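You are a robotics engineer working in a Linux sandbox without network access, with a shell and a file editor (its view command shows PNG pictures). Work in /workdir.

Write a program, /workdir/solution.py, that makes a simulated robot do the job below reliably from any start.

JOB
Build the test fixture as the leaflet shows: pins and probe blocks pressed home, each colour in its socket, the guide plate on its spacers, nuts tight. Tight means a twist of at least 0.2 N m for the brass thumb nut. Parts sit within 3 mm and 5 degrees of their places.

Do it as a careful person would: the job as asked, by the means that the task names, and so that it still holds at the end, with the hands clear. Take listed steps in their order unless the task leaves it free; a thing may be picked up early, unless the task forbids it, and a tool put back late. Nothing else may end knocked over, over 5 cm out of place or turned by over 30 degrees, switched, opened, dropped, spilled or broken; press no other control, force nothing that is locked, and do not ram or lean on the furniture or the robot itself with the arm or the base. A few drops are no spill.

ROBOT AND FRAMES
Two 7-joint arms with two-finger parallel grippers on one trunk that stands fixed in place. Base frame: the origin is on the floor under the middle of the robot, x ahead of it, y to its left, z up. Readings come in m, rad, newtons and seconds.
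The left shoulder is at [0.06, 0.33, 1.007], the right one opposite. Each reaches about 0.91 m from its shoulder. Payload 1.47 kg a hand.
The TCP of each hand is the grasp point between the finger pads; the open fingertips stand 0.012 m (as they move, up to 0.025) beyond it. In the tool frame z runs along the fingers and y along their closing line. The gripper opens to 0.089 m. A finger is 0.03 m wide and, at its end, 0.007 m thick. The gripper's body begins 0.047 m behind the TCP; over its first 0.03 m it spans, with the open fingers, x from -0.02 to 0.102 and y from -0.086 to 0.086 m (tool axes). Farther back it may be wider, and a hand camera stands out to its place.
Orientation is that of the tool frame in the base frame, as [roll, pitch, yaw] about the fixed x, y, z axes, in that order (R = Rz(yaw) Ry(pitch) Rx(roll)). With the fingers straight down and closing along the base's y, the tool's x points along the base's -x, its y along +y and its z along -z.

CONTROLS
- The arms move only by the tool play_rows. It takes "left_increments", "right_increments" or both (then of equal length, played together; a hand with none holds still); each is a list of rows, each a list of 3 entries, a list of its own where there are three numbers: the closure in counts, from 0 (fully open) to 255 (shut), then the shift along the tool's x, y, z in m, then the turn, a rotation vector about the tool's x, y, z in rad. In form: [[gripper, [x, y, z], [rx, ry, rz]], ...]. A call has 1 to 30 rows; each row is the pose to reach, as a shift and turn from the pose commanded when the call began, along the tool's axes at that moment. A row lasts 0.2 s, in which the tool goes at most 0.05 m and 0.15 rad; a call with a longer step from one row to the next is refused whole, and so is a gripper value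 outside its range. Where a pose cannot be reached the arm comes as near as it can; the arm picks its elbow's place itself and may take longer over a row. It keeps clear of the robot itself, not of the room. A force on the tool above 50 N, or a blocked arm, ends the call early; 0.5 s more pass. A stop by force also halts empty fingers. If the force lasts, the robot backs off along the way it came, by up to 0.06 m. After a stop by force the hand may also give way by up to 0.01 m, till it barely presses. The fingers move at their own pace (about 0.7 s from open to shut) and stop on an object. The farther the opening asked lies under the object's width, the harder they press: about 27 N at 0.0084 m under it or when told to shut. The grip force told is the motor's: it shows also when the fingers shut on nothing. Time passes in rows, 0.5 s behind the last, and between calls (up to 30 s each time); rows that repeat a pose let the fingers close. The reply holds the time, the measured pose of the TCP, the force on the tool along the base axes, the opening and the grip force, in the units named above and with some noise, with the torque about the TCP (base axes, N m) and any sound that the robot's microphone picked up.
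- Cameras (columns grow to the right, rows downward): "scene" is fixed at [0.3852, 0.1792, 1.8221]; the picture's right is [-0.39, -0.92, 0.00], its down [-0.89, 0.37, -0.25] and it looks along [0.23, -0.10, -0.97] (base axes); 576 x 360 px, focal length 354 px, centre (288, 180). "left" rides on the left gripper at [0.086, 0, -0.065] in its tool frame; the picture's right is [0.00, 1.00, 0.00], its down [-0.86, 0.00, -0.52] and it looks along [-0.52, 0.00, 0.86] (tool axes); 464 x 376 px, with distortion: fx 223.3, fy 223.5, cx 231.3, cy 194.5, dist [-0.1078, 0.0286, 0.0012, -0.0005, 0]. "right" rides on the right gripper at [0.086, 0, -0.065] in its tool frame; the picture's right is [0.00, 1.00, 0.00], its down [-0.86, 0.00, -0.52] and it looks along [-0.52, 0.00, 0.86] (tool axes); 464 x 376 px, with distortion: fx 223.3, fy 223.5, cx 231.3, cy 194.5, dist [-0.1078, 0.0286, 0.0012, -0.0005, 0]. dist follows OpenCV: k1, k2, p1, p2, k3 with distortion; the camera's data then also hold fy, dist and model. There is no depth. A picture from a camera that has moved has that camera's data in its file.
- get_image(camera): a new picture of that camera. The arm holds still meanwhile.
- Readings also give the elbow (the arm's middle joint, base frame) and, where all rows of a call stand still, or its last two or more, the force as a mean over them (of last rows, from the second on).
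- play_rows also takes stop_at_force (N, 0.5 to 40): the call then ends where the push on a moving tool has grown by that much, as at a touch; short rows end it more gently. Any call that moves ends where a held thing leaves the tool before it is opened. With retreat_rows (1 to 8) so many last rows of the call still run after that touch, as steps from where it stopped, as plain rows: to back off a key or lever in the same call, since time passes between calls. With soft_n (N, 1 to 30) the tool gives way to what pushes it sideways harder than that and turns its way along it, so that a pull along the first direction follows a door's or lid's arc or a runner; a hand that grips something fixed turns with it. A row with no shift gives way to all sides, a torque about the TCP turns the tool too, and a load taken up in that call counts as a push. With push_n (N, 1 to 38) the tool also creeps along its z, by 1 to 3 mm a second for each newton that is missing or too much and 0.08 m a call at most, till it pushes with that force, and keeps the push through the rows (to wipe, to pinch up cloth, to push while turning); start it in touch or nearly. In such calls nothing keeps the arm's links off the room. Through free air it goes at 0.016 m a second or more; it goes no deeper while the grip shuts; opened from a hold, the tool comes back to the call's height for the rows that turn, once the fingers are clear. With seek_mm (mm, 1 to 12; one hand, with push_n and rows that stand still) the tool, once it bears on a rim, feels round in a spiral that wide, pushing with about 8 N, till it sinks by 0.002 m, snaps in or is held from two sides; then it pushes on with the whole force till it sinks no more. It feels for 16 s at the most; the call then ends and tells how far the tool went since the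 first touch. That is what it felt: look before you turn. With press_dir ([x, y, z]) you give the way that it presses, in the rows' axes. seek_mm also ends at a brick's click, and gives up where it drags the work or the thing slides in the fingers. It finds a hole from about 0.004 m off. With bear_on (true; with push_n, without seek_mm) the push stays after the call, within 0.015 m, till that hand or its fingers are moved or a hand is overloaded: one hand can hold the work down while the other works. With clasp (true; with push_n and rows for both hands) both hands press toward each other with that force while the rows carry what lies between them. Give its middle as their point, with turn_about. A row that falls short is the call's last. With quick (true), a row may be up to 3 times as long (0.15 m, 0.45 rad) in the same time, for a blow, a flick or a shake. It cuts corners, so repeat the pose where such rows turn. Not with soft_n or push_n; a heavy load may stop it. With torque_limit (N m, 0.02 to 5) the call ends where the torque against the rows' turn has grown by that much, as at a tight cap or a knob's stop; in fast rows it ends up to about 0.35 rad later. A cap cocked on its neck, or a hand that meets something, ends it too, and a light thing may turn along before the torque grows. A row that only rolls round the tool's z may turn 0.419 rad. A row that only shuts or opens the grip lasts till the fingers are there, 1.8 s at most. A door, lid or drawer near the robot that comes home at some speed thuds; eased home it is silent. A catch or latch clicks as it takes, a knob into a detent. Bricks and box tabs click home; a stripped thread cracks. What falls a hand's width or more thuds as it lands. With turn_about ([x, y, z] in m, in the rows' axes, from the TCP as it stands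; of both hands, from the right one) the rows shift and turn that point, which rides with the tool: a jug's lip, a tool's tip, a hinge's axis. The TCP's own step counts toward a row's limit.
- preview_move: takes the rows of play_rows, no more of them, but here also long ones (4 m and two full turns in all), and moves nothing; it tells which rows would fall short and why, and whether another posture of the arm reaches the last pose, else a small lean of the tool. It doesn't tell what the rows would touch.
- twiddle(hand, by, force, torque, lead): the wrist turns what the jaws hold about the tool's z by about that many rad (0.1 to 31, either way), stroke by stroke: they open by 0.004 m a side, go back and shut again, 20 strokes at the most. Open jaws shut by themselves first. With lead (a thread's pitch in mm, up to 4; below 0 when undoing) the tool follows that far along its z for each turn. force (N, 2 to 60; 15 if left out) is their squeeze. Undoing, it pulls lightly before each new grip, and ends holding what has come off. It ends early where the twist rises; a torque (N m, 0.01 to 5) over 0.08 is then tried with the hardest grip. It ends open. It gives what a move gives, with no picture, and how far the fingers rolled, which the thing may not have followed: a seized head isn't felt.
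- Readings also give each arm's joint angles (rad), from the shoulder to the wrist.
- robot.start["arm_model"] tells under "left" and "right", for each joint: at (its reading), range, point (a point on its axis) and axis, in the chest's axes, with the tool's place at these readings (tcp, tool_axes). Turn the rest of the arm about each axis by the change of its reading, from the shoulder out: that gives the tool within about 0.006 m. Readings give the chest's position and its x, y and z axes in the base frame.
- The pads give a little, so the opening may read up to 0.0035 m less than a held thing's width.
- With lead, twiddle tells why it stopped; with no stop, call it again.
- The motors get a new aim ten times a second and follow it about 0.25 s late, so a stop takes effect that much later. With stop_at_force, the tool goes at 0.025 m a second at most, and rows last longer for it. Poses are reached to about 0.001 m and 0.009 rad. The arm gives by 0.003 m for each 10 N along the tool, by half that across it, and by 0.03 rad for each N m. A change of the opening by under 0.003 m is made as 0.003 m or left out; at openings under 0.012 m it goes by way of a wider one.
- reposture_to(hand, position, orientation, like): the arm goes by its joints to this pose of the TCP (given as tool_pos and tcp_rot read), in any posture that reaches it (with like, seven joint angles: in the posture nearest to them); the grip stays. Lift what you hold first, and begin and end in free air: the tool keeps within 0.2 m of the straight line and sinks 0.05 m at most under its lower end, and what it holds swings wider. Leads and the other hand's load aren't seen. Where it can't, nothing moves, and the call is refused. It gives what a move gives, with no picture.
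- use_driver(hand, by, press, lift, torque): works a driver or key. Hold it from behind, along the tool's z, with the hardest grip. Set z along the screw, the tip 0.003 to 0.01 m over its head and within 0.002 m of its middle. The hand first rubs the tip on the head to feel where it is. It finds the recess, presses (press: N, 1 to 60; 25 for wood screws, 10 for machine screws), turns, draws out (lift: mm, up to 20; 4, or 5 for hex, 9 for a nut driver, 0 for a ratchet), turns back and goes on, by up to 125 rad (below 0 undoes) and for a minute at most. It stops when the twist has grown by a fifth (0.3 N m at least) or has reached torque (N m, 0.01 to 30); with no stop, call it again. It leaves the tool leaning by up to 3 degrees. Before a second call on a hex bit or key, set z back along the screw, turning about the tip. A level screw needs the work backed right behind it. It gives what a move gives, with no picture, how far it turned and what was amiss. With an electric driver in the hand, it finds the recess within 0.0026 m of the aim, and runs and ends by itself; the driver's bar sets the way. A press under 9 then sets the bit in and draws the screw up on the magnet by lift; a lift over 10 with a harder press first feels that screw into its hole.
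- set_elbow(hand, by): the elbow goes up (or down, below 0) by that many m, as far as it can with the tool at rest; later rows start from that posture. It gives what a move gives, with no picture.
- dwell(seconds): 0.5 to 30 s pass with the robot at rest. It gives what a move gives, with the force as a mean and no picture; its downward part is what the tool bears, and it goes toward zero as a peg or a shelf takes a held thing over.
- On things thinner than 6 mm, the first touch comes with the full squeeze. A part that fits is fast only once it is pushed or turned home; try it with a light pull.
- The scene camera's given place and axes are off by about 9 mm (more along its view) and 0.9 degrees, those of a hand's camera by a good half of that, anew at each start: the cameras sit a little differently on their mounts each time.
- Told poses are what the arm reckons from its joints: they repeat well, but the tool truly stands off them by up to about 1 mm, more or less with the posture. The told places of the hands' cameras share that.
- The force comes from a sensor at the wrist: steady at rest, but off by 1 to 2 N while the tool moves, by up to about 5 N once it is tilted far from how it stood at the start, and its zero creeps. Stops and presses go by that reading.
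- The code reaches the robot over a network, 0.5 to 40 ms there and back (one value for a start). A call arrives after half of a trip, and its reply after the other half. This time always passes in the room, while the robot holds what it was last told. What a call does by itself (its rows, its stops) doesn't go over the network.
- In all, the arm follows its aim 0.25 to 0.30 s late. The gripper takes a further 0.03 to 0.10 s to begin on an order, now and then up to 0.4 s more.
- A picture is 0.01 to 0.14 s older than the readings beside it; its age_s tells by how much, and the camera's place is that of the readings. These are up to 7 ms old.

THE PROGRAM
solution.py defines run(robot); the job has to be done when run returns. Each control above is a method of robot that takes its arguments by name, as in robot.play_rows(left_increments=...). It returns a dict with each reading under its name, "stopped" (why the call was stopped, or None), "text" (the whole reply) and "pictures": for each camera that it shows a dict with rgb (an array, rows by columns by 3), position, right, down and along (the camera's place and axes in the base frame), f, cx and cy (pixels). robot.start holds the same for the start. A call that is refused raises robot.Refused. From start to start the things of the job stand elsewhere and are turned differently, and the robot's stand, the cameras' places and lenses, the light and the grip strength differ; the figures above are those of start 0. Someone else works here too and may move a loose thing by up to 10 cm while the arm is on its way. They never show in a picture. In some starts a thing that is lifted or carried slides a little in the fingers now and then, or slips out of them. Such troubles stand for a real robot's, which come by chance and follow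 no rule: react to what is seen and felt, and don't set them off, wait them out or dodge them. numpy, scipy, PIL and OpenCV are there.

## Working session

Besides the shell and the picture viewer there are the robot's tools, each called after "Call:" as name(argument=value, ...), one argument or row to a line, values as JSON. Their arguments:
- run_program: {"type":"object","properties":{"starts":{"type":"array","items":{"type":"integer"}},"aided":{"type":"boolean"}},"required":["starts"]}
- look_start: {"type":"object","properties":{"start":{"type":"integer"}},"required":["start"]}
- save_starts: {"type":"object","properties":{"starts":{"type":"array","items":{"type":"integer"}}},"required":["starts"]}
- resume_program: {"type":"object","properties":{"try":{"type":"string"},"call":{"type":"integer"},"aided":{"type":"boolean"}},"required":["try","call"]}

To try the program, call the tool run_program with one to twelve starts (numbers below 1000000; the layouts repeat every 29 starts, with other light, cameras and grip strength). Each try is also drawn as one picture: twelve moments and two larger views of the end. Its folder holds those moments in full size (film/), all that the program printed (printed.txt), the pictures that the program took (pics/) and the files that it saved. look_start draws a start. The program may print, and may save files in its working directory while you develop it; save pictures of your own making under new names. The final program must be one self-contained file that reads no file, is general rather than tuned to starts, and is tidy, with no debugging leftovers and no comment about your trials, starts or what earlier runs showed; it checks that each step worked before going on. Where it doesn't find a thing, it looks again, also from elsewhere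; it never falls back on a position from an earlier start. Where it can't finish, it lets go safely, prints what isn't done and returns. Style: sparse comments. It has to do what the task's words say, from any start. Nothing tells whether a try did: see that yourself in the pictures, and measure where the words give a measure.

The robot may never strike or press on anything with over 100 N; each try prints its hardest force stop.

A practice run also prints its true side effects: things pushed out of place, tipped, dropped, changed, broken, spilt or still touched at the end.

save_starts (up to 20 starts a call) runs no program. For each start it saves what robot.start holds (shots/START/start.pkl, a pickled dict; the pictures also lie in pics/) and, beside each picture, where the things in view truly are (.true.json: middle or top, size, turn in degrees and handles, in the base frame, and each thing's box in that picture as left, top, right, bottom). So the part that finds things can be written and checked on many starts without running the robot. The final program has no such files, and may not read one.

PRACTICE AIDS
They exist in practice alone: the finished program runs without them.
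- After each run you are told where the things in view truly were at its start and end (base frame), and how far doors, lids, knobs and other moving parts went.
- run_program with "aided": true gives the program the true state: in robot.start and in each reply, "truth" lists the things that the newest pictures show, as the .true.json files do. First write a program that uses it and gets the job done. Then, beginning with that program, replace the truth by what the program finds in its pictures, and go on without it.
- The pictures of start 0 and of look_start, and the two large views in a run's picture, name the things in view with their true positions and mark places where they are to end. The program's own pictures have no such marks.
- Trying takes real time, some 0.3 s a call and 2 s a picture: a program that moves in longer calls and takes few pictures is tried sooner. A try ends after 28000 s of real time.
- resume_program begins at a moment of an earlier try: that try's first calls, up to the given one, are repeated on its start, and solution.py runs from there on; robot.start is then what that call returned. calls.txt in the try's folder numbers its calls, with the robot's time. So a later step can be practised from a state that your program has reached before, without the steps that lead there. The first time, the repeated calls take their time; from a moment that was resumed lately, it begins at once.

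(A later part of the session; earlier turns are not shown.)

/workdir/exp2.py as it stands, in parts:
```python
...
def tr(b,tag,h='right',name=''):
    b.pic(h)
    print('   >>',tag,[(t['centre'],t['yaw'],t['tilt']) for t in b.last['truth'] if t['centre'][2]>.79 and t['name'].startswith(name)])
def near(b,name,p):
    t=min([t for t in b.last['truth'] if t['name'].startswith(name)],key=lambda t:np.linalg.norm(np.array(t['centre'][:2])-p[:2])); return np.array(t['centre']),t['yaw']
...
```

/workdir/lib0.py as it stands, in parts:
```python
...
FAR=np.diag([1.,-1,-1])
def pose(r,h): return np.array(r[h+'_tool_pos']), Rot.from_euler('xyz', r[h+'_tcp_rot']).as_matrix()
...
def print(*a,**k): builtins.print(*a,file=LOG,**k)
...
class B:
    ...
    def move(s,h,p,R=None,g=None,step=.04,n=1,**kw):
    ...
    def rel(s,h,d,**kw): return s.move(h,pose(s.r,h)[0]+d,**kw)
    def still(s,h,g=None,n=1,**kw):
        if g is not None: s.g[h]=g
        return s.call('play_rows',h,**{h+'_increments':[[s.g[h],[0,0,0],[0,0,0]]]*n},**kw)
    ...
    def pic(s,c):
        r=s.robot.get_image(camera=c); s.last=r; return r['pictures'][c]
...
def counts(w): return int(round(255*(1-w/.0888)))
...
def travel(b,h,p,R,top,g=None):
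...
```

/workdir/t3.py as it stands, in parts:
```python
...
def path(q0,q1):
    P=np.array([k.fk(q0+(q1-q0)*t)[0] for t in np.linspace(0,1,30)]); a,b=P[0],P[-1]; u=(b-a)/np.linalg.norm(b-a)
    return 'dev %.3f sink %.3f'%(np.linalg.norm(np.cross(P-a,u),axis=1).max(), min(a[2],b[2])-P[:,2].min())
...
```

```bash
cd /workdir; R=$(ls -d runs/*|tail -1); grep -v "   err" $R/log.txt| cut -c7-150
```

```text
t=17.6 r p=[0.5669, -0.1117, 0.8456] F=[-0.8, 1.7, -1.8] op=0.0139  
near [([0.575, -0.091, 0.842], -120.0, 1)]
t=18.4 r p=[0.5669, -0.1117, 0.8436] F=[-0.6, 1.7, -1.3] op=0.0139  
t=19.1 r p=[0.5671, -0.1117, 0.8415] F=[-0.4, 1.5, -1.4] op=0.0139  
t=19.9 r p=[0.567, -0.1116, 0.8399] F=[-0.7, 1.5, -0.5] op=0.0139  
t=20.6 r p=[0.5671, -0.1115, 0.8385] F=[-1.9, 0.9, 1.5] op=0.0139  
t=21.3 r p=[0.5671, -0.1115, 0.8381] F=[-2.3, 0.7, 2.5] op=0.0139  
t=22.1 r p=[0.5671, -0.1118, 0.8377] F=[-3.5, 0.1, 4.7] op=0.0139  
t=22.8 r p=[0.5671, -0.1118, 0.8376] F=[-3.2, 0.5, 4.9] op=0.0139  
t=23.6 r p=[0.5668, -0.1117, 0.8367] F=[-3.4, 0.4, 5.4] op=0.0139  
t=24.3 r p=[0.5668, -0.1116, 0.8368] F=[-0.4, 1.5, -0.5] op=0.0139  
l
pull [([0.575, -0.091, 0.834], -120.0, 2)]
t=25.0 r p=[0.5668, -0.1117, 0.8364] F=[-3.8, 0.0, 6.3] op=0.0139  
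t=25.8 r p=[0.5668, -0.1116, 0.8365] F=[-0.8, 1.5, -0.9] op=0.0139  
l
pull [([0.575, -0.091, 0.833], -120.0, 2)]
t=26.5 r p=[0.5671, -0.1116, 0.836] F=[-4.5, 0.1, 7.5] op=0.0139  
t=27.3 r p=[0.5671, -0.1114, 0.8362] F=[0.3, 2.5, -3.2] op=0.0139  
l
pull [([0.575, -0.091, 0.833], -120.0, 2)]
t=28.0 r p=[0.5673, -0.1111, 0.8357] F=[-3.1, 0.9, 7.2] op=0.0139  
t=28.8 r p=[0.5669, -0.1114, 0.8361] F=[1.7, 2.7, -3.6] op=0.0139  
l
pull [([0.575, -0.09, 0.833], -120.0, 1)]
t=29.5 r p=[0.5674, -0.1109, 0.8352] F=[-3.2, 1.3, 8.6] op=0.0139  
t=30.2 r p=[0.5669, -0.1113, 0.8356] F=[1.9, 3.2, -3.5] op=0.0139  
l
pull [([0.575, -0.09, 0.833], -119.0, 1)]
t=31.0 r p=[0.5676, -0.111, 0.8347] F=[-4.8, 0.6, 10.9] op=0.0139  
end [([0.576, -0.09, 0.832], -119.0, 1)]
t=32.4 r p=[0.5695, -0.1136, 0.8351] F=[1.7, -1.1, -1.5] op=0.0252  
t=33.5 r p=[0.5673, -0.1107, 0.8871] F=[-0.4, 1.3, -1.4] op=0.0259  
released [([0.575, -0.09, 0.832], -119.0, 1)]
t=37.8 r p=[0.4598, -0.3312, 0.7942] F=[-0.6, -0.3, -0.2] op=0.0319  
t=38.6 r p=[0.4596, -0.3296, 0.7876] F=[-0.6, -0.7, -0.5] op=0.0319  
t=39.7 r p=[0.4594, -0.3308, 0.7874] F=[-0.4, -0.3, -0.8] op=0.018  
t=44.8 r p=[0.6097, -0.1281, 0.8378] F=[-0.8, 1.7, -1.8] op=0.018  
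t=46.0 r p=[0.6096, -0.1288, 0.8315] F=[-1.5, 1.0, -0.3] op=0.018 stopped in row 1 (right hand): the force on the tool changed by as much as was
t=46.9 r p=[0.6095, -0.1288, 0.8314] F=[-1.6, 1.3, -1.3] op=0.0281  
t=51.3 r p=[0.6137, -0.1081, 0.894] F=[-0.1, 0.1, -0.9] op=0.0281  
above [([0.617, -0.109, 0.824], -97.0, 0)]
t=52.3 r p=[0.6171, -0.1085, 0.8406] F=[0.2, 0.0, -0.3] op=0.0281  
t=53.2 r p=[0.6165, -0.1091, 0.8398] F=[0.0, 0.0, -0.3] op=0.018  
t=55.4 r p=[0.6344, -0.0213, 0.852] F=[-0.2, 0.3, -0.3] op=0.018  
near [([0.634, -0.022, 0.836], -90.0, 1)]
t=56.9 r p=[0.6356, -0.0202, 0.8513] F=[0.3, -0.4, -0.5] op=0.018  
t=57.6 r p=[0.6356, -0.0205, 0.8489] F=[0.0, 0.2, -0.7] op=0.018  
t=58.4 r p=[0.6355, -0.02, 0.8485] F=[0.2, 0.5, 0.6] op=0.018  
t=59.1 r p=[0.6352, -0.0198, 0.847] F=[-1.7, 0.4, 2.5] op=0.018  
t=59.8 r p=[0.6352, -0.0198, 0.8466] F=[-2.8, 0.0, 4.7] op=0.018  
t=60.6 r p=[0.6352, -0.02, 0.8465] F=[-2.7, 0.5, 5.5] op=0.018  
t=61.3 r p=[0.6352, -0.0199, 0.8466] F=[-0.9, 1.0, 2.0] op=0.018  
l
pull [([0.635, -0.02, 0.83], -90.0, 1)]
t=62.0 r p=[0.6352, -0.02, 0.8463] F=[-2.8, 0.0, 6.9] op=0.018  
t=62.8 r p=[0.6351, -0.02, 0.8468] F=[0.7, 2.3, 0.6] op=0.018  
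l
pull [([0.635, -0.02, 0.831], -90.0, 1)]
t=63.5 r p=[0.6352, -0.02, 0.846] F=[-3.6, 0.5, 8.2] op=0.018  
t=64.3 r p=[0.6352, -0.0199, 0.8465] F=[-0.1, 1.2, 0.8] op=0.018  
l
pull [([0.635, -0.02, 0.83], -90.0, 1)]
t=65.0 r p=[0.6352, -0.02, 0.8458] F=[-4.3, -0.1, 9.3] op=0.018  
t=65.8 r p=[0.6355, -0.0198, 0.8467] F=[0.6, 2.4, 0.9] op=0.018  
l
pull [([0.635, -0.02, 0.831], -90.0, 1)]
t=66.5 r p=[0.6353, -0.0198, 0.8445] F=[-4.7, -0.5, 9.9] op=0.018  
t=67.3 r p=[0.6353, -0.0199, 0.8448] F=[1.5, 3.2, -0.6] op=0.018  
l
pull [([0.635, -0.02, 0.829], -90.0, 1)]
t=68.0 r p=[0.6353, -0.0199, 0.8445] F=[-4.7, 0.1, 10.4] op=0.018  
end [([0.635, -0.02, 0.828], -90.0, 1)]
t=69.8 r p=[0.6352, -0.02, 0.8444] F=[0.6, 0.6, -0.1] op=0.0281  
t=73.3 r p=[0.3483, -0.3989, 0.9932] F=[-0.1, 0.3, -0.7] op=0.0281  
t=79.0 l p=[0.5091, 0.1226, 0.8503] F=[0.2, 0.0, -0.6] op=0.0317  
t=80.0 l p=[0.5092, 0.1214, 0.795] F=[0.3, 0.0, -0.5] op=0.0317  
t=80.9 l p=[0.5087, 0.1216, 0.7946] F=[0.2, 0.0, -0.4] op=0.018  
t=83.3 l p=[0.5376, 0.0695, 0.8962] F=[0.2, 0.0, -0.5] op=0.018  
near [([0.538, 0.07, 0.876], 79.0, 0)]
t=84.4 l p=[0.5379, 0.0692, 0.8927] F=[-0.1, -0.1, -0.2] op=0.018 stopped in row 1 (left hand): the force on the tool changed by as much as was 
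down [([0.538, 0.07, 0.872], 79.0, 0)]
t=86.1 l p=[0.5381, 0.0705, 0.8925] F=[-0.2, -0.1, -0.4] op=0.0281  
t=88.4 l p=[0.4906, 0.2607, 0.8498] F=[0.1, 0.3, -0.2] op=0.0281  
```

```bash
cd /workdir && ls -la && cat motion.py && nproc && free -g
```

```text
total 88
drwxr-xr-x  8 agent agent 4096 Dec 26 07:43 .
drwxr-xr-x 22 root  root  4096 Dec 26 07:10 ..
drwxr-xr-x  2 agent agent 4096 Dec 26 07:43 __pycache__
-rw-r--r--  1 agent agent  704 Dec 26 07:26 dev.py
-rw-r--r--  1 agent agent 2858 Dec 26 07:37 exp1.py
-rw-r--r--  1 agent agent 1109 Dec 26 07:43 exp2.py
-rw-r--r--  1 agent agent 4911 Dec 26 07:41 lib0.py
-rw-r--r--  1 agent agent    0 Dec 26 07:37 log.txt
-rw-r--r--  1 agent agent  602 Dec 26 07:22 mont.py
-rw-r--r--  1 agent agent 2030 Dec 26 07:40 motion.py
drwxr-xr-x  2 agent agent 4096 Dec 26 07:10 pics
drwxr-xr-x 12 agent agent 4096 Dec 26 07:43 runs
drwxr-xr-x 31 agent agent 4096 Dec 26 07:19 shots
-rw-r--r--  1 agent agent 1659 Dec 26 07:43 solution.py
drwxr-xr-x  3 agent agent 4096 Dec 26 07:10 start0
-rw-r--r--  1 agent agent 2372 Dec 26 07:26 t1.py
-rw-r--r--  1 agent agent 1224 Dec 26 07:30 t2.py
-rw-r--r--  1 agent agent 1116 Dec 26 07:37 t3.py
-rw-r--r--  1 agent agent  516 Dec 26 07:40 t4.py
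-rw-r--r--  1 agent agent  266 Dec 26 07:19 up.py
drwxr-xr-x  2 agent agent 4096 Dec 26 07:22 v
import numpy as np
from scipy.spatial.transform import Rotation as Rot

UP = np.array([0.0, 0.0, 1.0])


def unit(v):
    return v / np.maximum(np.linalg.norm(v, axis=-1, keepdims=True), 1e-12)


def heading(a):
    a = np.asarray(a, float)
    return np.stack([np.cos(a), np.sin(a), 0 * a], -1)


def axes(x, z):
    return np.stack([x, np.cross(z, x), z], -1)


def turn(v):
    return Rot.from_rotvec(v).as_matrix()


def wrap(a):
    return (a + np.pi) % (2 * np.pi) - np.pi


class Arm:
    def __init__(self, name, model, chest):
        self.name = name
        self.side = 1 if name == 'left' else -1
        pts, ax = np.array(model['point']), np.array(model['axis'])
        self.shoulder = pts[0] + chest
        self.upper = np.linalg.norm(pts[3] - pts[0])
        self.fore = np.linalg.norm(pts[4] - pts[3])
        self.kink = np.arccos(abs(unit(pts[4] - pts[3]) @ ax[4]))
        hand = np.array(model['tcp']) - pts[4]
        self.length = hand @ model['tool_axes'][2]
        self.offset = np.sqrt(hand @ hand - self.length ** 2)
        self.grip = 0

    def posture(self, p, z):
        """Elbow-up posture: spare reach, bend of the wrist, and the tool's x with the last joint centred."""
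        flange = p - self.length * z - self.shoulder
        fore = unit(flange * [1, 1, 0])
        for _ in range(6):
            out = unit(fore - np.sum(fore * z, -1, keepdims=True) * z)
            w = flange - self.offset * out
            d = np.linalg.norm(w, axis=-1)
            cos = (d ** 2 + self.fore ** 2 - self.upper ** 2) / (2 * d * self.fore)
            pitch = np.arcsin(w[..., 2] / d) - np.arccos(np.clip(cos, -1, 1)) - self.kink
            fore = unit(w * [1, 1, 0]) * np.cos(pitch)[..., None] + UP * np.sin(pitch)[..., None]
        return self.upper + self.fore - d, np.arccos(np.clip(np.sum(fore * z, -1), -1, 1)), out

    def spin(self, p, R):
        out = self.posture(p, R[..., 2])[2]
        return np.arctan2(np.sum(np.cross(out, R[..., 0]) * R[..., 2], -1), np.sum(out * R[..., 0], -1))
2
               total        used        free      shared  buff/cache   available
Mem:               3           0           3           0           0           3
Swap:              0           0           0
```

```bash
cd /workdir && cat lib0.py && cat exp2.py && cat solution.py && cat dev.py
```

```text
import numpy as np, time, json, pickle
from scipy.spatial.transform import Rotation as Rot
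def rot(ax,d): return Rot.from_euler(ax,d,degrees=True).as_matrix()
FAR=np.diag([1.,-1,-1])
def pose(r,h): return np.array(r[h+'_tool_pos']), Rot.from_euler('xyz', r[h+'_tcp_rot']).as_matrix()
LOG=open('log.txt','a',buffering=1)
import builtins
def print(*a,**k): builtins.print(*a,file=LOG,**k)
class Kin:
    def __init__(s,m,chest):
        s.q0=np.array(m['at']); s.ax=np.array(m['axis']); s.ax/=np.linalg.norm(s.ax,axis=1)[:,None]
        s.pt=np.array(m['point'])+chest; s.tcp=np.array(m['tcp'])+chest; s.R=np.array(m['tool_axes']).T; s.rng=np.array(m['range'])
    def fk(s,q):
        R=np.eye(3); t=np.zeros(3); A=[];P=[]
        for i in range(7):
            A.append(R@s.ax[i]); P.append(R@s.pt[i]+t)
            Q=Rot.from_rotvec(s.ax[i]*(q[i]-s.q0[i])).as_matrix()
            t=t+R@(s.pt[i]-Q@s.pt[i]); R=R@Q
        p=R@s.tcp+t; A=np.array(A);P=np.array(P)
        return p,R@s.R,np.vstack([np.cross(A,p-P).T,A.T]),P
    def ik(s,p,R,q):
        q=np.array(q,float)
        for it in range(100):
            p1,R1,J,_=s.fk(q); e=np.r_[p-p1,Rot.from_matrix(R@R1.T).as_rotvec()]
            Ji=J.T@np.linalg.inv(J@J.T+1e-4*np.eye(6))
            g=np.zeros(7); g[2]=-q[2]*.3
            d=Ji@e+(np.eye(7)-Ji@J)@g*(it<70)
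            q+=d/max(1,np.abs(d).max()/.3)
            q[6]=(q[6]+np.pi)%(2*np.pi)-np.pi
            q[:6]=np.clip(q[:6],s.rng[:6,0],s.rng[:6,1])
        return q,np.linalg.norm(e)
class B:
    def __init__(s, robot):
        s.robot=robot; s.r=robot.start; s.g={'left':0,'right':0}
        s.k={h:Kin(MODEL(robot)[h],np.array(s.r['chest position'])) for h in s.g}
    def log(s,tag,h):
        r=s.r; ex={k[:45]:v for k,v in r.items() if not k.startswith(('left','right','chest','stopped')) and k not in('t','text','pictures','truth','arm_model')}
        print(f"{tag[:5]} t={r['t']} {h[0]} p={r[h+'_tool_pos']} F={r[h+'_contact_force']} op={r[h+'_opening']} {(r['stopped'] or '')[:80]}", ex or '')
    def call(s,name,h,**kw):
        s.r=getattr(s.robot,name)(**kw); s.log(name,h); return s.r
    def move(s,h,p,R=None,g=None,step=.04,n=1,**kw):
        p0,R0=pose(s.r,h)
        if R is None: R=R0
        if g is not None: s.g[h]=g
        d=R0.T@(np.array(p)-p0); w=Rot.from_matrix(R0.T@R).as_rotvec()
        n=max(n,int(max(np.linalg.norm(d)/step,np.linalg.norm(w)/.13))+1)
        rows=[[s.g[h],list(d*k/n),list(w*k/n)] for k in range(1,n+1)]
        pass
        return s.call('play_rows',h,**{h+'_increments':rows},**kw)
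    def rel(s,h,d,**kw): return s.move(h,pose(s.r,h)[0]+d,**kw)
    def still(s,h,g=None,n=1,**kw):
        if g is not None: s.g[h]=g
        return s.call('play_rows',h,**{h+'_increments':[[s.g[h],[0,0,0],[0,0,0]]]*n},**kw)
    def like(s,h,p,R):
        sg=1 if h=='right' else -1
        w=np.array(p)-.25*R[:,2]-s.k[h].pt[0]
        best=None
        for q5,q6 in((0,1.5),(1,1),(-1,1),(0,-.5)):
            q,e=s.k[h].ik(np.array(p),R,[sg*np.arctan2(w[1],w[0]),0,0,1.8,q5,q6,0])
            c=e*100+abs(q[2])+.5*abs(q[4])
            if best is None or c<best[0]: best=(c,q,e)
        return best[1:]
    def go(s,h,p,R):
        q,e=s.like(h,p,R)
        s.call('reposture_to',h,hand=h,position=list(map(float,p)),orientation=list(Rot.from_matrix(R).as_euler('xyz')),like=list(q))
        print('  like',q.round(1),round(e,4),'got ',np.round(s.r[h+'_joint angles'],1))
    def pic(s,c):
        r=s.robot.get_image(camera=c); s.last=r; return r['pictures'][c]
def MODEL(robot):
    return robot.start.get('arm_model') or pickle.load(open('/workdir/shots/0/start.pkl','rb'))['arm_model']
def counts(w): return int(round(255*(1-w/.0888)))
from motion import Arm, unit, heading, axes, turn, wrap, UP
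def travel(b,h,p,R,top,g=None):
    a=Arm(h,MODEL(b.robot)[h],np.array(b.r['chest position']))
    if g is not None: b.g[h]=g
    p0,R0=pose(b.r,h); q7=-a.side*b.r[h+'_joint angles'][6]
    s0=q7+wrap(a.spin(p0,R0)-q7); s1=a.spin(p,R)
    A=np.r_[p0[:2],max(top,p0[2])]; Bp=np.r_[p[:2],max(top,p[2])]
    t=np.linspace(0,1,200)[:,None]; P=A+(Bp-A)*t; z=unit(R0[:,2]*(1-t)+R[:,2]*t); o=a.posture(P,z)[2]; s=s0+(s1-s0)*t
    Rs=axes(o*np.cos(s)+np.cross(z,o)*np.sin(s),z)
    P=np.vstack([p0+(A-p0)*t,P,Bp+(p-Bp)*t]); Rs=np.vstack([Rs[:1].repeat(200,0),Rs,Rs[-1:].repeat(200,0)])
    c=np.r_[0,np.cumsum(np.maximum(np.linalg.norm(np.diff(P,axis=0),axis=1)/.044,Rot.from_matrix(Rs[:-1].transpose(0,2,1)@Rs[1:]).magnitude()/.135))]
    n=int(c[-1])+1; idx=np.minimum(np.searchsorted(c,np.linspace(0,c[-1],n+1)[1:]-1e-9),len(P)-1)
    for part in np.array_split(idx,(n+29)//30):
        p0,R0=pose(b.r,h)
        b.call('play_rows',h,**{h+'_increments':[[b.g[h],list(R0.T@(P[i]-p0)),list(Rot.from_matrix(R0.T@Rs[i]).as_rotvec())] for i in part]})
    print('   err',np.round(pose(b.r,h)[0]-p,4),'q',np.round(b.r[h+'_joint angles'],1),'spin',round(s1,1))
import sys; sys.path.insert(0,'/workdir')
from lib0 import *
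Z=np.array([0,0,1.])
def dirv(a): return np.array([np.cos(np.radians(a)),np.sin(np.radians(a)),0])
def frame(x,z): return np.c_[x,np.cross(z,x),z]
def tr(b,tag,h='right',name=''):
    b.pic(h)
    print('   >>',tag,[(t['centre'],t['yaw'],t['tilt']) for t in b.last['truth'] if t['centre'][2]>.79 and t['name'].startswith(name)])
def near(b,name,p):
    t=min([t for t in b.last['truth'] if t['name'].startswith(name)],key=lambda t:np.linalg.norm(np.array(t['centre'][:2])-p[:2])); return np.array(t['centre']),t['yaw']
def inc(b,h,d,n=1,**kw):
    R=pose(b.r,h)[1]; b.call('play_rows',h,**{h+'_increments':[[b.g[h],list(R.T@np.array(d)),[0,0,0]]]*n},**kw)
def profile(b,h,name):
    for i in range(22):
        inc(b,h,-Z*(.002 if i<4 else .001))
        if b.r[h+'_contact_force'][2]>5: break
    for k in range(5):
        inc(b,h,Z*(.0035+.0012*k)); print('   pull'); tr(b,'pull',h,name)
        if b.r[h+'_contact_force'][2]<-4.5: inc(b,h,-Z*.001); break
        inc(b,h,-Z*(.0047+.0012*k))
    tr(b,'end',h,name)
F=np.array([.595,-.021,.804])
import sys; sys.path.insert(0,'/workdir')
from exp2 import *
def run(robot):
    b=B(robot); h='right'; b.g[h]=255
    a=np.radians(20); ca,sa=np.cos(a),np.sin(a)
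    b.pic(h); c,_=near(b,'tool',F)
    inc(b,h,np.r_[(F+[-.02,-.07,0]-c)[:2],0]); tr(b,'near')
    profile(b,h,'tool')
    b.still(h,counts(.026)); b.rel(h,Z*.06); tr(b,'released')
    b.pic('scene'); c,yaw=near(b,'red',np.array([.45,-.32])); u=dirv(yaw+180)
    R=frame(u*ca-Z*sa,-Z*ca-u*sa); b.g[h]=counts(.032)
    p=c-R@np.array([0,0,.0245])-Z*.002
    travel(b,h,p+Z*.005,R,.9); b.move(h,p); b.still(h,255)
    off=R.T@(c-pose(b.r,h)[0])
    d=dirv(80); R2=frame(Z*ca+d*sa,d*ca-Z*sa); tgt=F+[.018,-.088,.0195]
    travel(b,h,tgt+Z*.006-R2@off,R2,.92); b.rel(h,-Z*.012,stop_at_force=3)
    b.still(h,counts(.028)); R3=rot('z',-10)@FAR
    travel(b,h,tgt+Z*.07,R3,.9); tr(b,'above',name='red')
    tgt,_=near(b,'red',tgt)
    b.move(h,tgt+Z*(.0245-.008),R3); b.still(h,255)
    off=R3.T@(tgt-pose(b.r,h)[0])
    tgt=F+[.04,0,.0195]
    travel(b,h,tgt+Z*.012-FAR@off,FAR,.88); tr(b,'near',name='red'); c,_=near(b,'red',F)
    inc(b,h,np.r_[(tgt-c)[:2],0]); profile(b,h,'red')
    b.still(h,counts(.028))
    travel(b,h,np.array([.35,-.4,1.0]),FAR,.95)
    h='left'; b.g[h]=counts(.032)
    travel(b,h,np.array([.509,.122,.85]),FAR,.95); b.pic(h)
    c,_=near(b,'white',np.array([.509,.122])); b.move(h,c+Z*.021); b.still(h,255); b.pic(h)
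    off=c-pose(b.r,h)[0]; tgt=F+[-.057,.092,.016]
    travel(b,h,tgt+Z*.056-off,FAR,.92); tr(b,'near',h,'white')
    b.rel(h,-Z*.06,stop_at_force=5); tr(b,'down',h,'white'); b.still(h,counts(.028))
    travel(b,h,np.array([.49,.26,.85]),FAR,.95); b.pic(h)
import json, numpy as np, cv2
from scipy.spatial.transform import Rotation as Rot
from scipy.optimize import least_squares
def load(p):
    c=json.load(open(p+'.json')); c={k:(np.array(v) if isinstance(v,list) else v) for k,v in c.items()}
    c['rgb']=cv2.imread(p+'.png')[:,:,::-1].copy(); return c
def proj(c,P,he=np.zeros(6)):
    R=np.array([c['right'],c['down'],c['along']])
    q=(np.atleast_2d(P)-c['position'])@R.T
    q=Rot.from_rotvec(he[3:]).apply(q)+he[:3]
    x,y=q[:,0]/q[:,2],q[:,1]/q[:,2]
    k1,k2,p1,p2,k3=c.get('dist',np.zeros(5)); r=x*x+y*y; s=1+k1*r+k2*r*r+k3*r**3
    return np.c_[c['f']*(x*s+2*p1*x*y+p2*(r+2*x*x))+c['cx'], c.get('fy',c['f'])*(y*s+p1*(r+2*y*y)+2*p2*x*y)+c['cy']]
```

```bash
cd /workdir && ls runs runs/011_start10 runs/011_start10/pics && tail -5 runs/011_start10/calls.txt && cat up.py mont.py && python -c "import cv2,scipy,numpy,sys;print(cv2.__version__,scipy.__version__,numpy.__version__,sys.version)"; cat shots/10/pics/000_scene.true.json | head -60
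```

```text
runs:
003_start19
004_start13
005_start1
005_start13
006_start13
007_start13
008_start10
009_start10
010_start10
011_start10

runs/011_start10:
calls.txt
film
film.png
log.txt
pics
printed.txt
solution.py

runs/011_start10/pics:
022_right.json
022_right.png
025_right.json
025_right.png
036_right.json
036_right.png
039_right.json
039_right.png
042_right.json
042_right.png
046_right.json
046_right.png
049_right.json
049_right.png
051_right.json
051_right.png
055_right.json
055_right.png
056_scene.json
056_scene.png
067_right.json
067_right.png
071_right.json
071_right.png
080_right.json
080_right.png
084_right.json
084_right.png
087_right.json
087_right.png
090_right.json
090_right.png
094_right.json
094_right.png
096_right.json
096_right.png
102_left.json
102_left.png
105_left.json
105_left.png
107_left.json
107_left.png
110_left.json
110_left.png
113_left.json
113_left.png
92 84.4 s play_rows
93 84.4 s get_image
94 86.1 s play_rows
95 88.4 s play_rows
96 88.4 s get_image
import sys, cv2
# up.py src dst scale [x0 y0 x1 y1]
im=cv2.imread(sys.argv[1]); s=float(sys.argv[3])
if len(sys.argv)>4:
    x0,y0,x1,y1=map(int,sys.argv[4:8]); im=im[y0:y1,x0:x1]
cv2.imwrite(sys.argv[2], cv2.resize(im,None,fx=s,fy=s,interpolation=cv2.INTER_CUBIC))
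import sys, cv2, numpy as np
# mont.py dst scale cols files...
dst=sys.argv[1]; s=float(sys.argv[2]); c=int(sys.argv[3]); ims=[]
for f in sys.argv[4:]:
    im=cv2.imread(f); im=cv2.resize(im,None,fx=s,fy=s,interpolation=cv2.INTER_CUBIC if s>1 else cv2.INTER_AREA)
    cv2.putText(im,f.split('/')[-1][:-4],(5,18),0,.6,(0,0,255),2); ims.append(im)
H=max(i.shape[0] for i in ims); W=max(i.shape[1] for i in ims)
ims=[cv2.copyMakeBorder(i,0,H-i.shape[0],0,W-i.shape[1],0) for i in ims]
while len(ims)%c: ims.append(ims[0]*0)
cv2.imwrite(dst,np.vstack([np.hstack(ims[i:i+c]) for i in range(0,len(ims),c)]))
4.12.0 1.16.1 2.3.5 3.13.15 (main, Aug  5 2026, 12:25:43) [GCC 15.3.0]
{"time_s": 0.0, "things": [{"name": "green guide plate", "centre": [0.65, 0.236, 0.784], "size": [0.21, 0.14, 0.029], "yaw": -90.0, "tilt": 0, "foot_top_z": [0.77, 0.799], "box": [156, 105, 231, 157]}, {"name": "white spacer", "centre": [0.509, 0.122, 0.774], "size": [0.017, 0.017, 0.032], "yaw": 78.0, "tilt": 0, "foot_top_z": [0.758, 0.79], "box": [232, 173, 239, 180]}, {"name": "white spacer", "centre": [0.42, 0.091, 0.774], "size": [0.017, 0.017, 0.032], "yaw": 27.0, "tilt": 0, "foot_top_z": [0.758, 0.79], "box": [244, 204, 252, 210]}, {"name": "white spacer", "centre": [0.425, 0.302, 0.774], "size": [0.017, 0.017, 0.032], "yaw": -135.0, "tilt": 0, "foot_top_z": [0.758, 0.79]}, {"name": "white spacer", "centre": [0.462, -0.176, 0.774], "size": [0.017, 0.017, 0.032], "yaw": -148.0, "tilt": 0, "foot_top_z": [0.758, 0.79], "box": [336, 183, 344, 190]}, {"name": "blue probe block", "centre": [0.734, -0.273, 0.767], "size": [0.018, 0.018, 0.039], "yaw": 172.0, "tilt": 90, "foot_top_z": [0.758, 0.776], "box": [362, 86, 369, 100]}, {"name": "red probe block", "centre": [0.584, -0.401, 0.761], "size": [0.018, 0.018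, 0.039], "yaw": -25.0, "tilt": 82, "foot_top_z": [0.749, 0.772], "box": [408, 134, 417, 147]}, {"name": "blue probe block", "centre": [0.634, -0.37, 0.767], "size": [0.018, 0.018, 0.039], "yaw": 128.0, "tilt": 90, "foot_top_z": [0.758, 0.776], "box": [394, 118, 407, 130]}, {"name": "yellow probe block", "centre": [0.405, -0.214, 0.761], "size": [0.018, 0.018, 0.039], "yaw": -178.0, "tilt": 79, "foot_top_z": [0.749, 0.774], "box": [350, 199, 357, 210]}, {"name": "blue probe block", "centre": [0.73, -0.135, 0.767], "size": [0.018, 0.018, 0.039], "yaw": -3.0, "tilt": 90, "foot_top_z": [0.758, 0.776], "box": [312, 92, 324, 102]}, {"name": "red probe block", "centre": [0.716, -0.335, 0.767], "size": [0.018, 0.018, 0.039], "yaw": -74.0, "tilt": 90, "foot_top_z": [0.758, 0.776], "box": [380, 93, 394, 102]}, {"name": "red probe block", "centre": [0.452, -0.33, 0.767], "size": [0.018, 0.018, 0.039], "yaw": 175.0, "tilt": 90, "foot_top_z": [0.758, 0.776], "box": [389, 182, 397, 193]}, {"name": "yellow probe block", "centre": [0.394, 0.0, 0.759], "size": [0.018, 0.018, 0.039], "yaw": -164.0, "tilt": 90, "foot_top_z": [0.75, 0.768], "box": [273, 210, 286, 218]}, {"name": "yellow probe block", "centre": [0.405, -0.1, 0.763], "size": [0.018, 0.018, 0.039], "yaw": -154.0, "tilt": 64, "foot_top_z": [0.747, 0.78], "box": [311, 202, 320, 215]}, {"name": "tooling pin", "centre": [0.465, -0.111, 0.765], "size": [0.014, 0.014, 0.046], "yaw": 81.0, "tilt": 90, "foot_top_z": [0.757, 0.773], "box": [314, 179, 319, 195]}, {"name": "tooling pin", "centre": [0.523, -0.166, 0.765], "size": [0.014, 0.014, 0.046], "yaw": 74.0, "tilt": 90, "foot_top_z": [0.757, 0.773], "box": [331, 159, 337, 174]}]}
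```

View /workdir/start0/pics/000_scene.png

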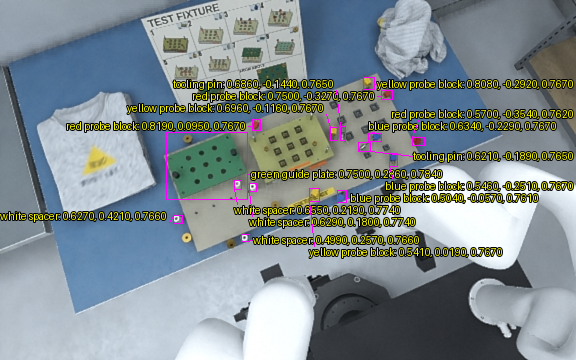

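```bash
cd /workdir && python mont.py v/a.png 1.6 2 runs/011_start10/pics/113_left.png runs/011_start10/pics/110_left.png runs/011_start10/pics/102_left.png runs/011_start10/pics/094_right.png; cat runs/011_start10/pics/113_left.json; tail -12 runs/011_start10/log.txt; grep -n . runs/011_start10/calls.txt | tail -20
```

```text
{"position": [0.5766, 0.2605, 0.9143], "right": [-0.0066, -1.0, 0.0036], "down": [-0.8564, 0.0076, 0.5161], "along": [-0.5162, 0.0003, -0.8565], "f": 223.3, "cx": 231.3, "cy": 194.5, "fy": 223.5, "dist": [-0.1078, 0.0286, 0.0012, -0.0005, 0], "model": "radial", "age_s": 0.072}play_ t=79.0 l p=[0.5091, 0.1226, 0.8503] F=[0.2, 0.0, -0.6] op=0.0317  
   err [0.0001 0.0006 0.0003] q [ 0.7  0.2 -0.3  2.1  0.1  0.8  0.4] spin -0.4
play_ t=80.0 l p=[0.5092, 0.1214, 0.795] F=[0.3, 0.0, -0.5] op=0.0317  
play_ t=80.9 l p=[0.5087, 0.1216, 0.7946] F=[0.2, 0.0, -0.4] op=0.018  
play_ t=83.3 l p=[0.5376, 0.0695, 0.8962] F=[0.2, 0.0, -0.5] op=0.018  
   err [-0.0001 -0.0011 -0.0004] q [ 0.7  0.3 -0.2  1.8  0.1  1.   0.4] spin -0.5
   >> near [([0.538, 0.07, 0.876], 79.0, 0)]
play_ t=84.4 l p=[0.5379, 0.0692, 0.8927] F=[-0.1, -0.1, -0.2] op=0.018 stopped in row 1 (left hand): the force on the tool changed by as much as was as 
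   >> down [([0.538, 0.07, 0.872], 79.0, 0)]
play_ t=86.1 l p=[0.5381, 0.0705, 0.8925] F=[-0.2, -0.1, -0.4] op=0.0281  
play_ t=88.4 l p=[0.4906, 0.2607, 0.8498] F=[0.1, 0.3, -0.2] op=0.0281  
   err [ 0.0006  0.0007 -0.0002] q [ 0.5  0.1 -0.4  2.3  0.   0.7  0.1] spin -0.2
77:77 65.8 s get_image
78:78 66.5 s play_rows
79:79 67.3 s play_rows
80:80 67.3 s get_image
81:81 68.0 s play_rows
82:82 68.0 s get_image
83:83 69.8 s play_rows
84:84 73.3 s play_rows
85:85 79.0 s play_rows
86:86 79.0 s get_image
87:87 80.0 s play_rows
88:88 80.9 s play_rows
89:89 80.9 s get_image
90:90 83.3 s play_rows
91:91 83.3 s get_image
92:92 84.4 s play_rows
93:93 84.4 s get_image
94:94 86.1 s play_rows
95:95 88.4 s play_rows
96:96 88.4 s get_image
```

View /workdir/v/a.png

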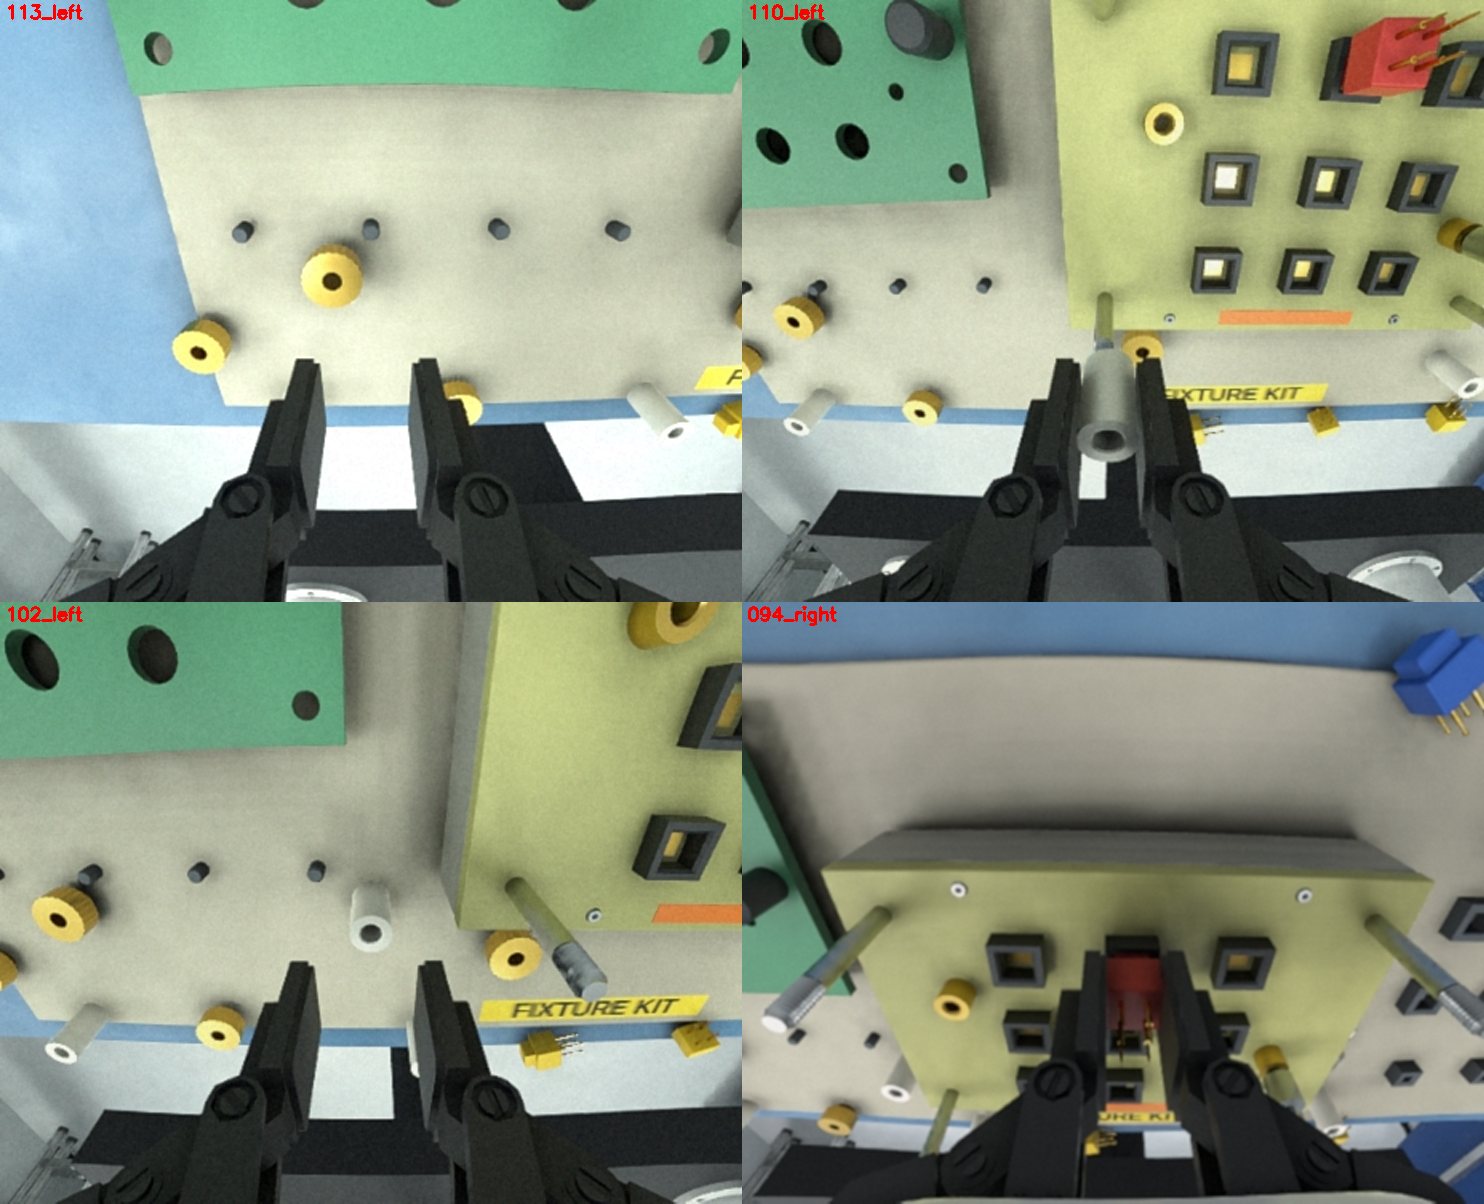

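```bash
cd /workdir && cat > solution.py <<'EOF'
import sys; sys.path.insert(0,'/workdir')
from exp2 import *
def spacer(b,h,src,stud):
    b.g[h]=counts(.032)
    travel(b,h,np.r_[src,.85],FAR,.93); b.pic(h)
    c,_=near(b,'white',np.array(src)); b.move(h,c+Z*.026); b.still(h,255); b.pic(h)
    c,_=near(b,'white',np.array(src))
    off=c-pose(b.r,h)[0]; tgt=F+stud+Z*.016
    travel(b,h,tgt+Z*.056-off,FAR,.92); tr(b,'near',h,'white')
    b.still(h,n=2,push_n=6,seek_mm=4); print(b.r['text'][:600]); tr(b,'down',h,'white'); b.still(h,counts(.028))
def run(robot):
    b=B(robot); h='left'
    spacer(b,h,[.425,.302],np.array([.057,.092,0]))
    spacer(b,h,[.42,.091],np.array([-.057,-.092,0]))
    travel(b,h,np.array([.55,.33,.9]),FAR,.95)
    h='right'
    spacer(b,h,[.462,-.176],np.array([.057,-.092,0]))
    travel(b,h,np.array([.45,-.35,.95]),FAR,.95)
    h='left'; b.g[h]=counts(.03)
    travel(b,h,np.array([.65,.328,.85]),FAR,.9); b.pic(h)
    b.move(h,np.array([.65,.328,.802])); b.still(h,255); tr(b,'grip',h,'green')
    b.rel(h,Z*.04,step=.01); b.still(h,n=3); print(b.r['left_wrist_torque']); tr(b,'lift',h,'green'); b.pic('scene')
    b.still(h,n=10); tr(b,'lift',h,'green')
EOF
```

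```text
(no output)
```

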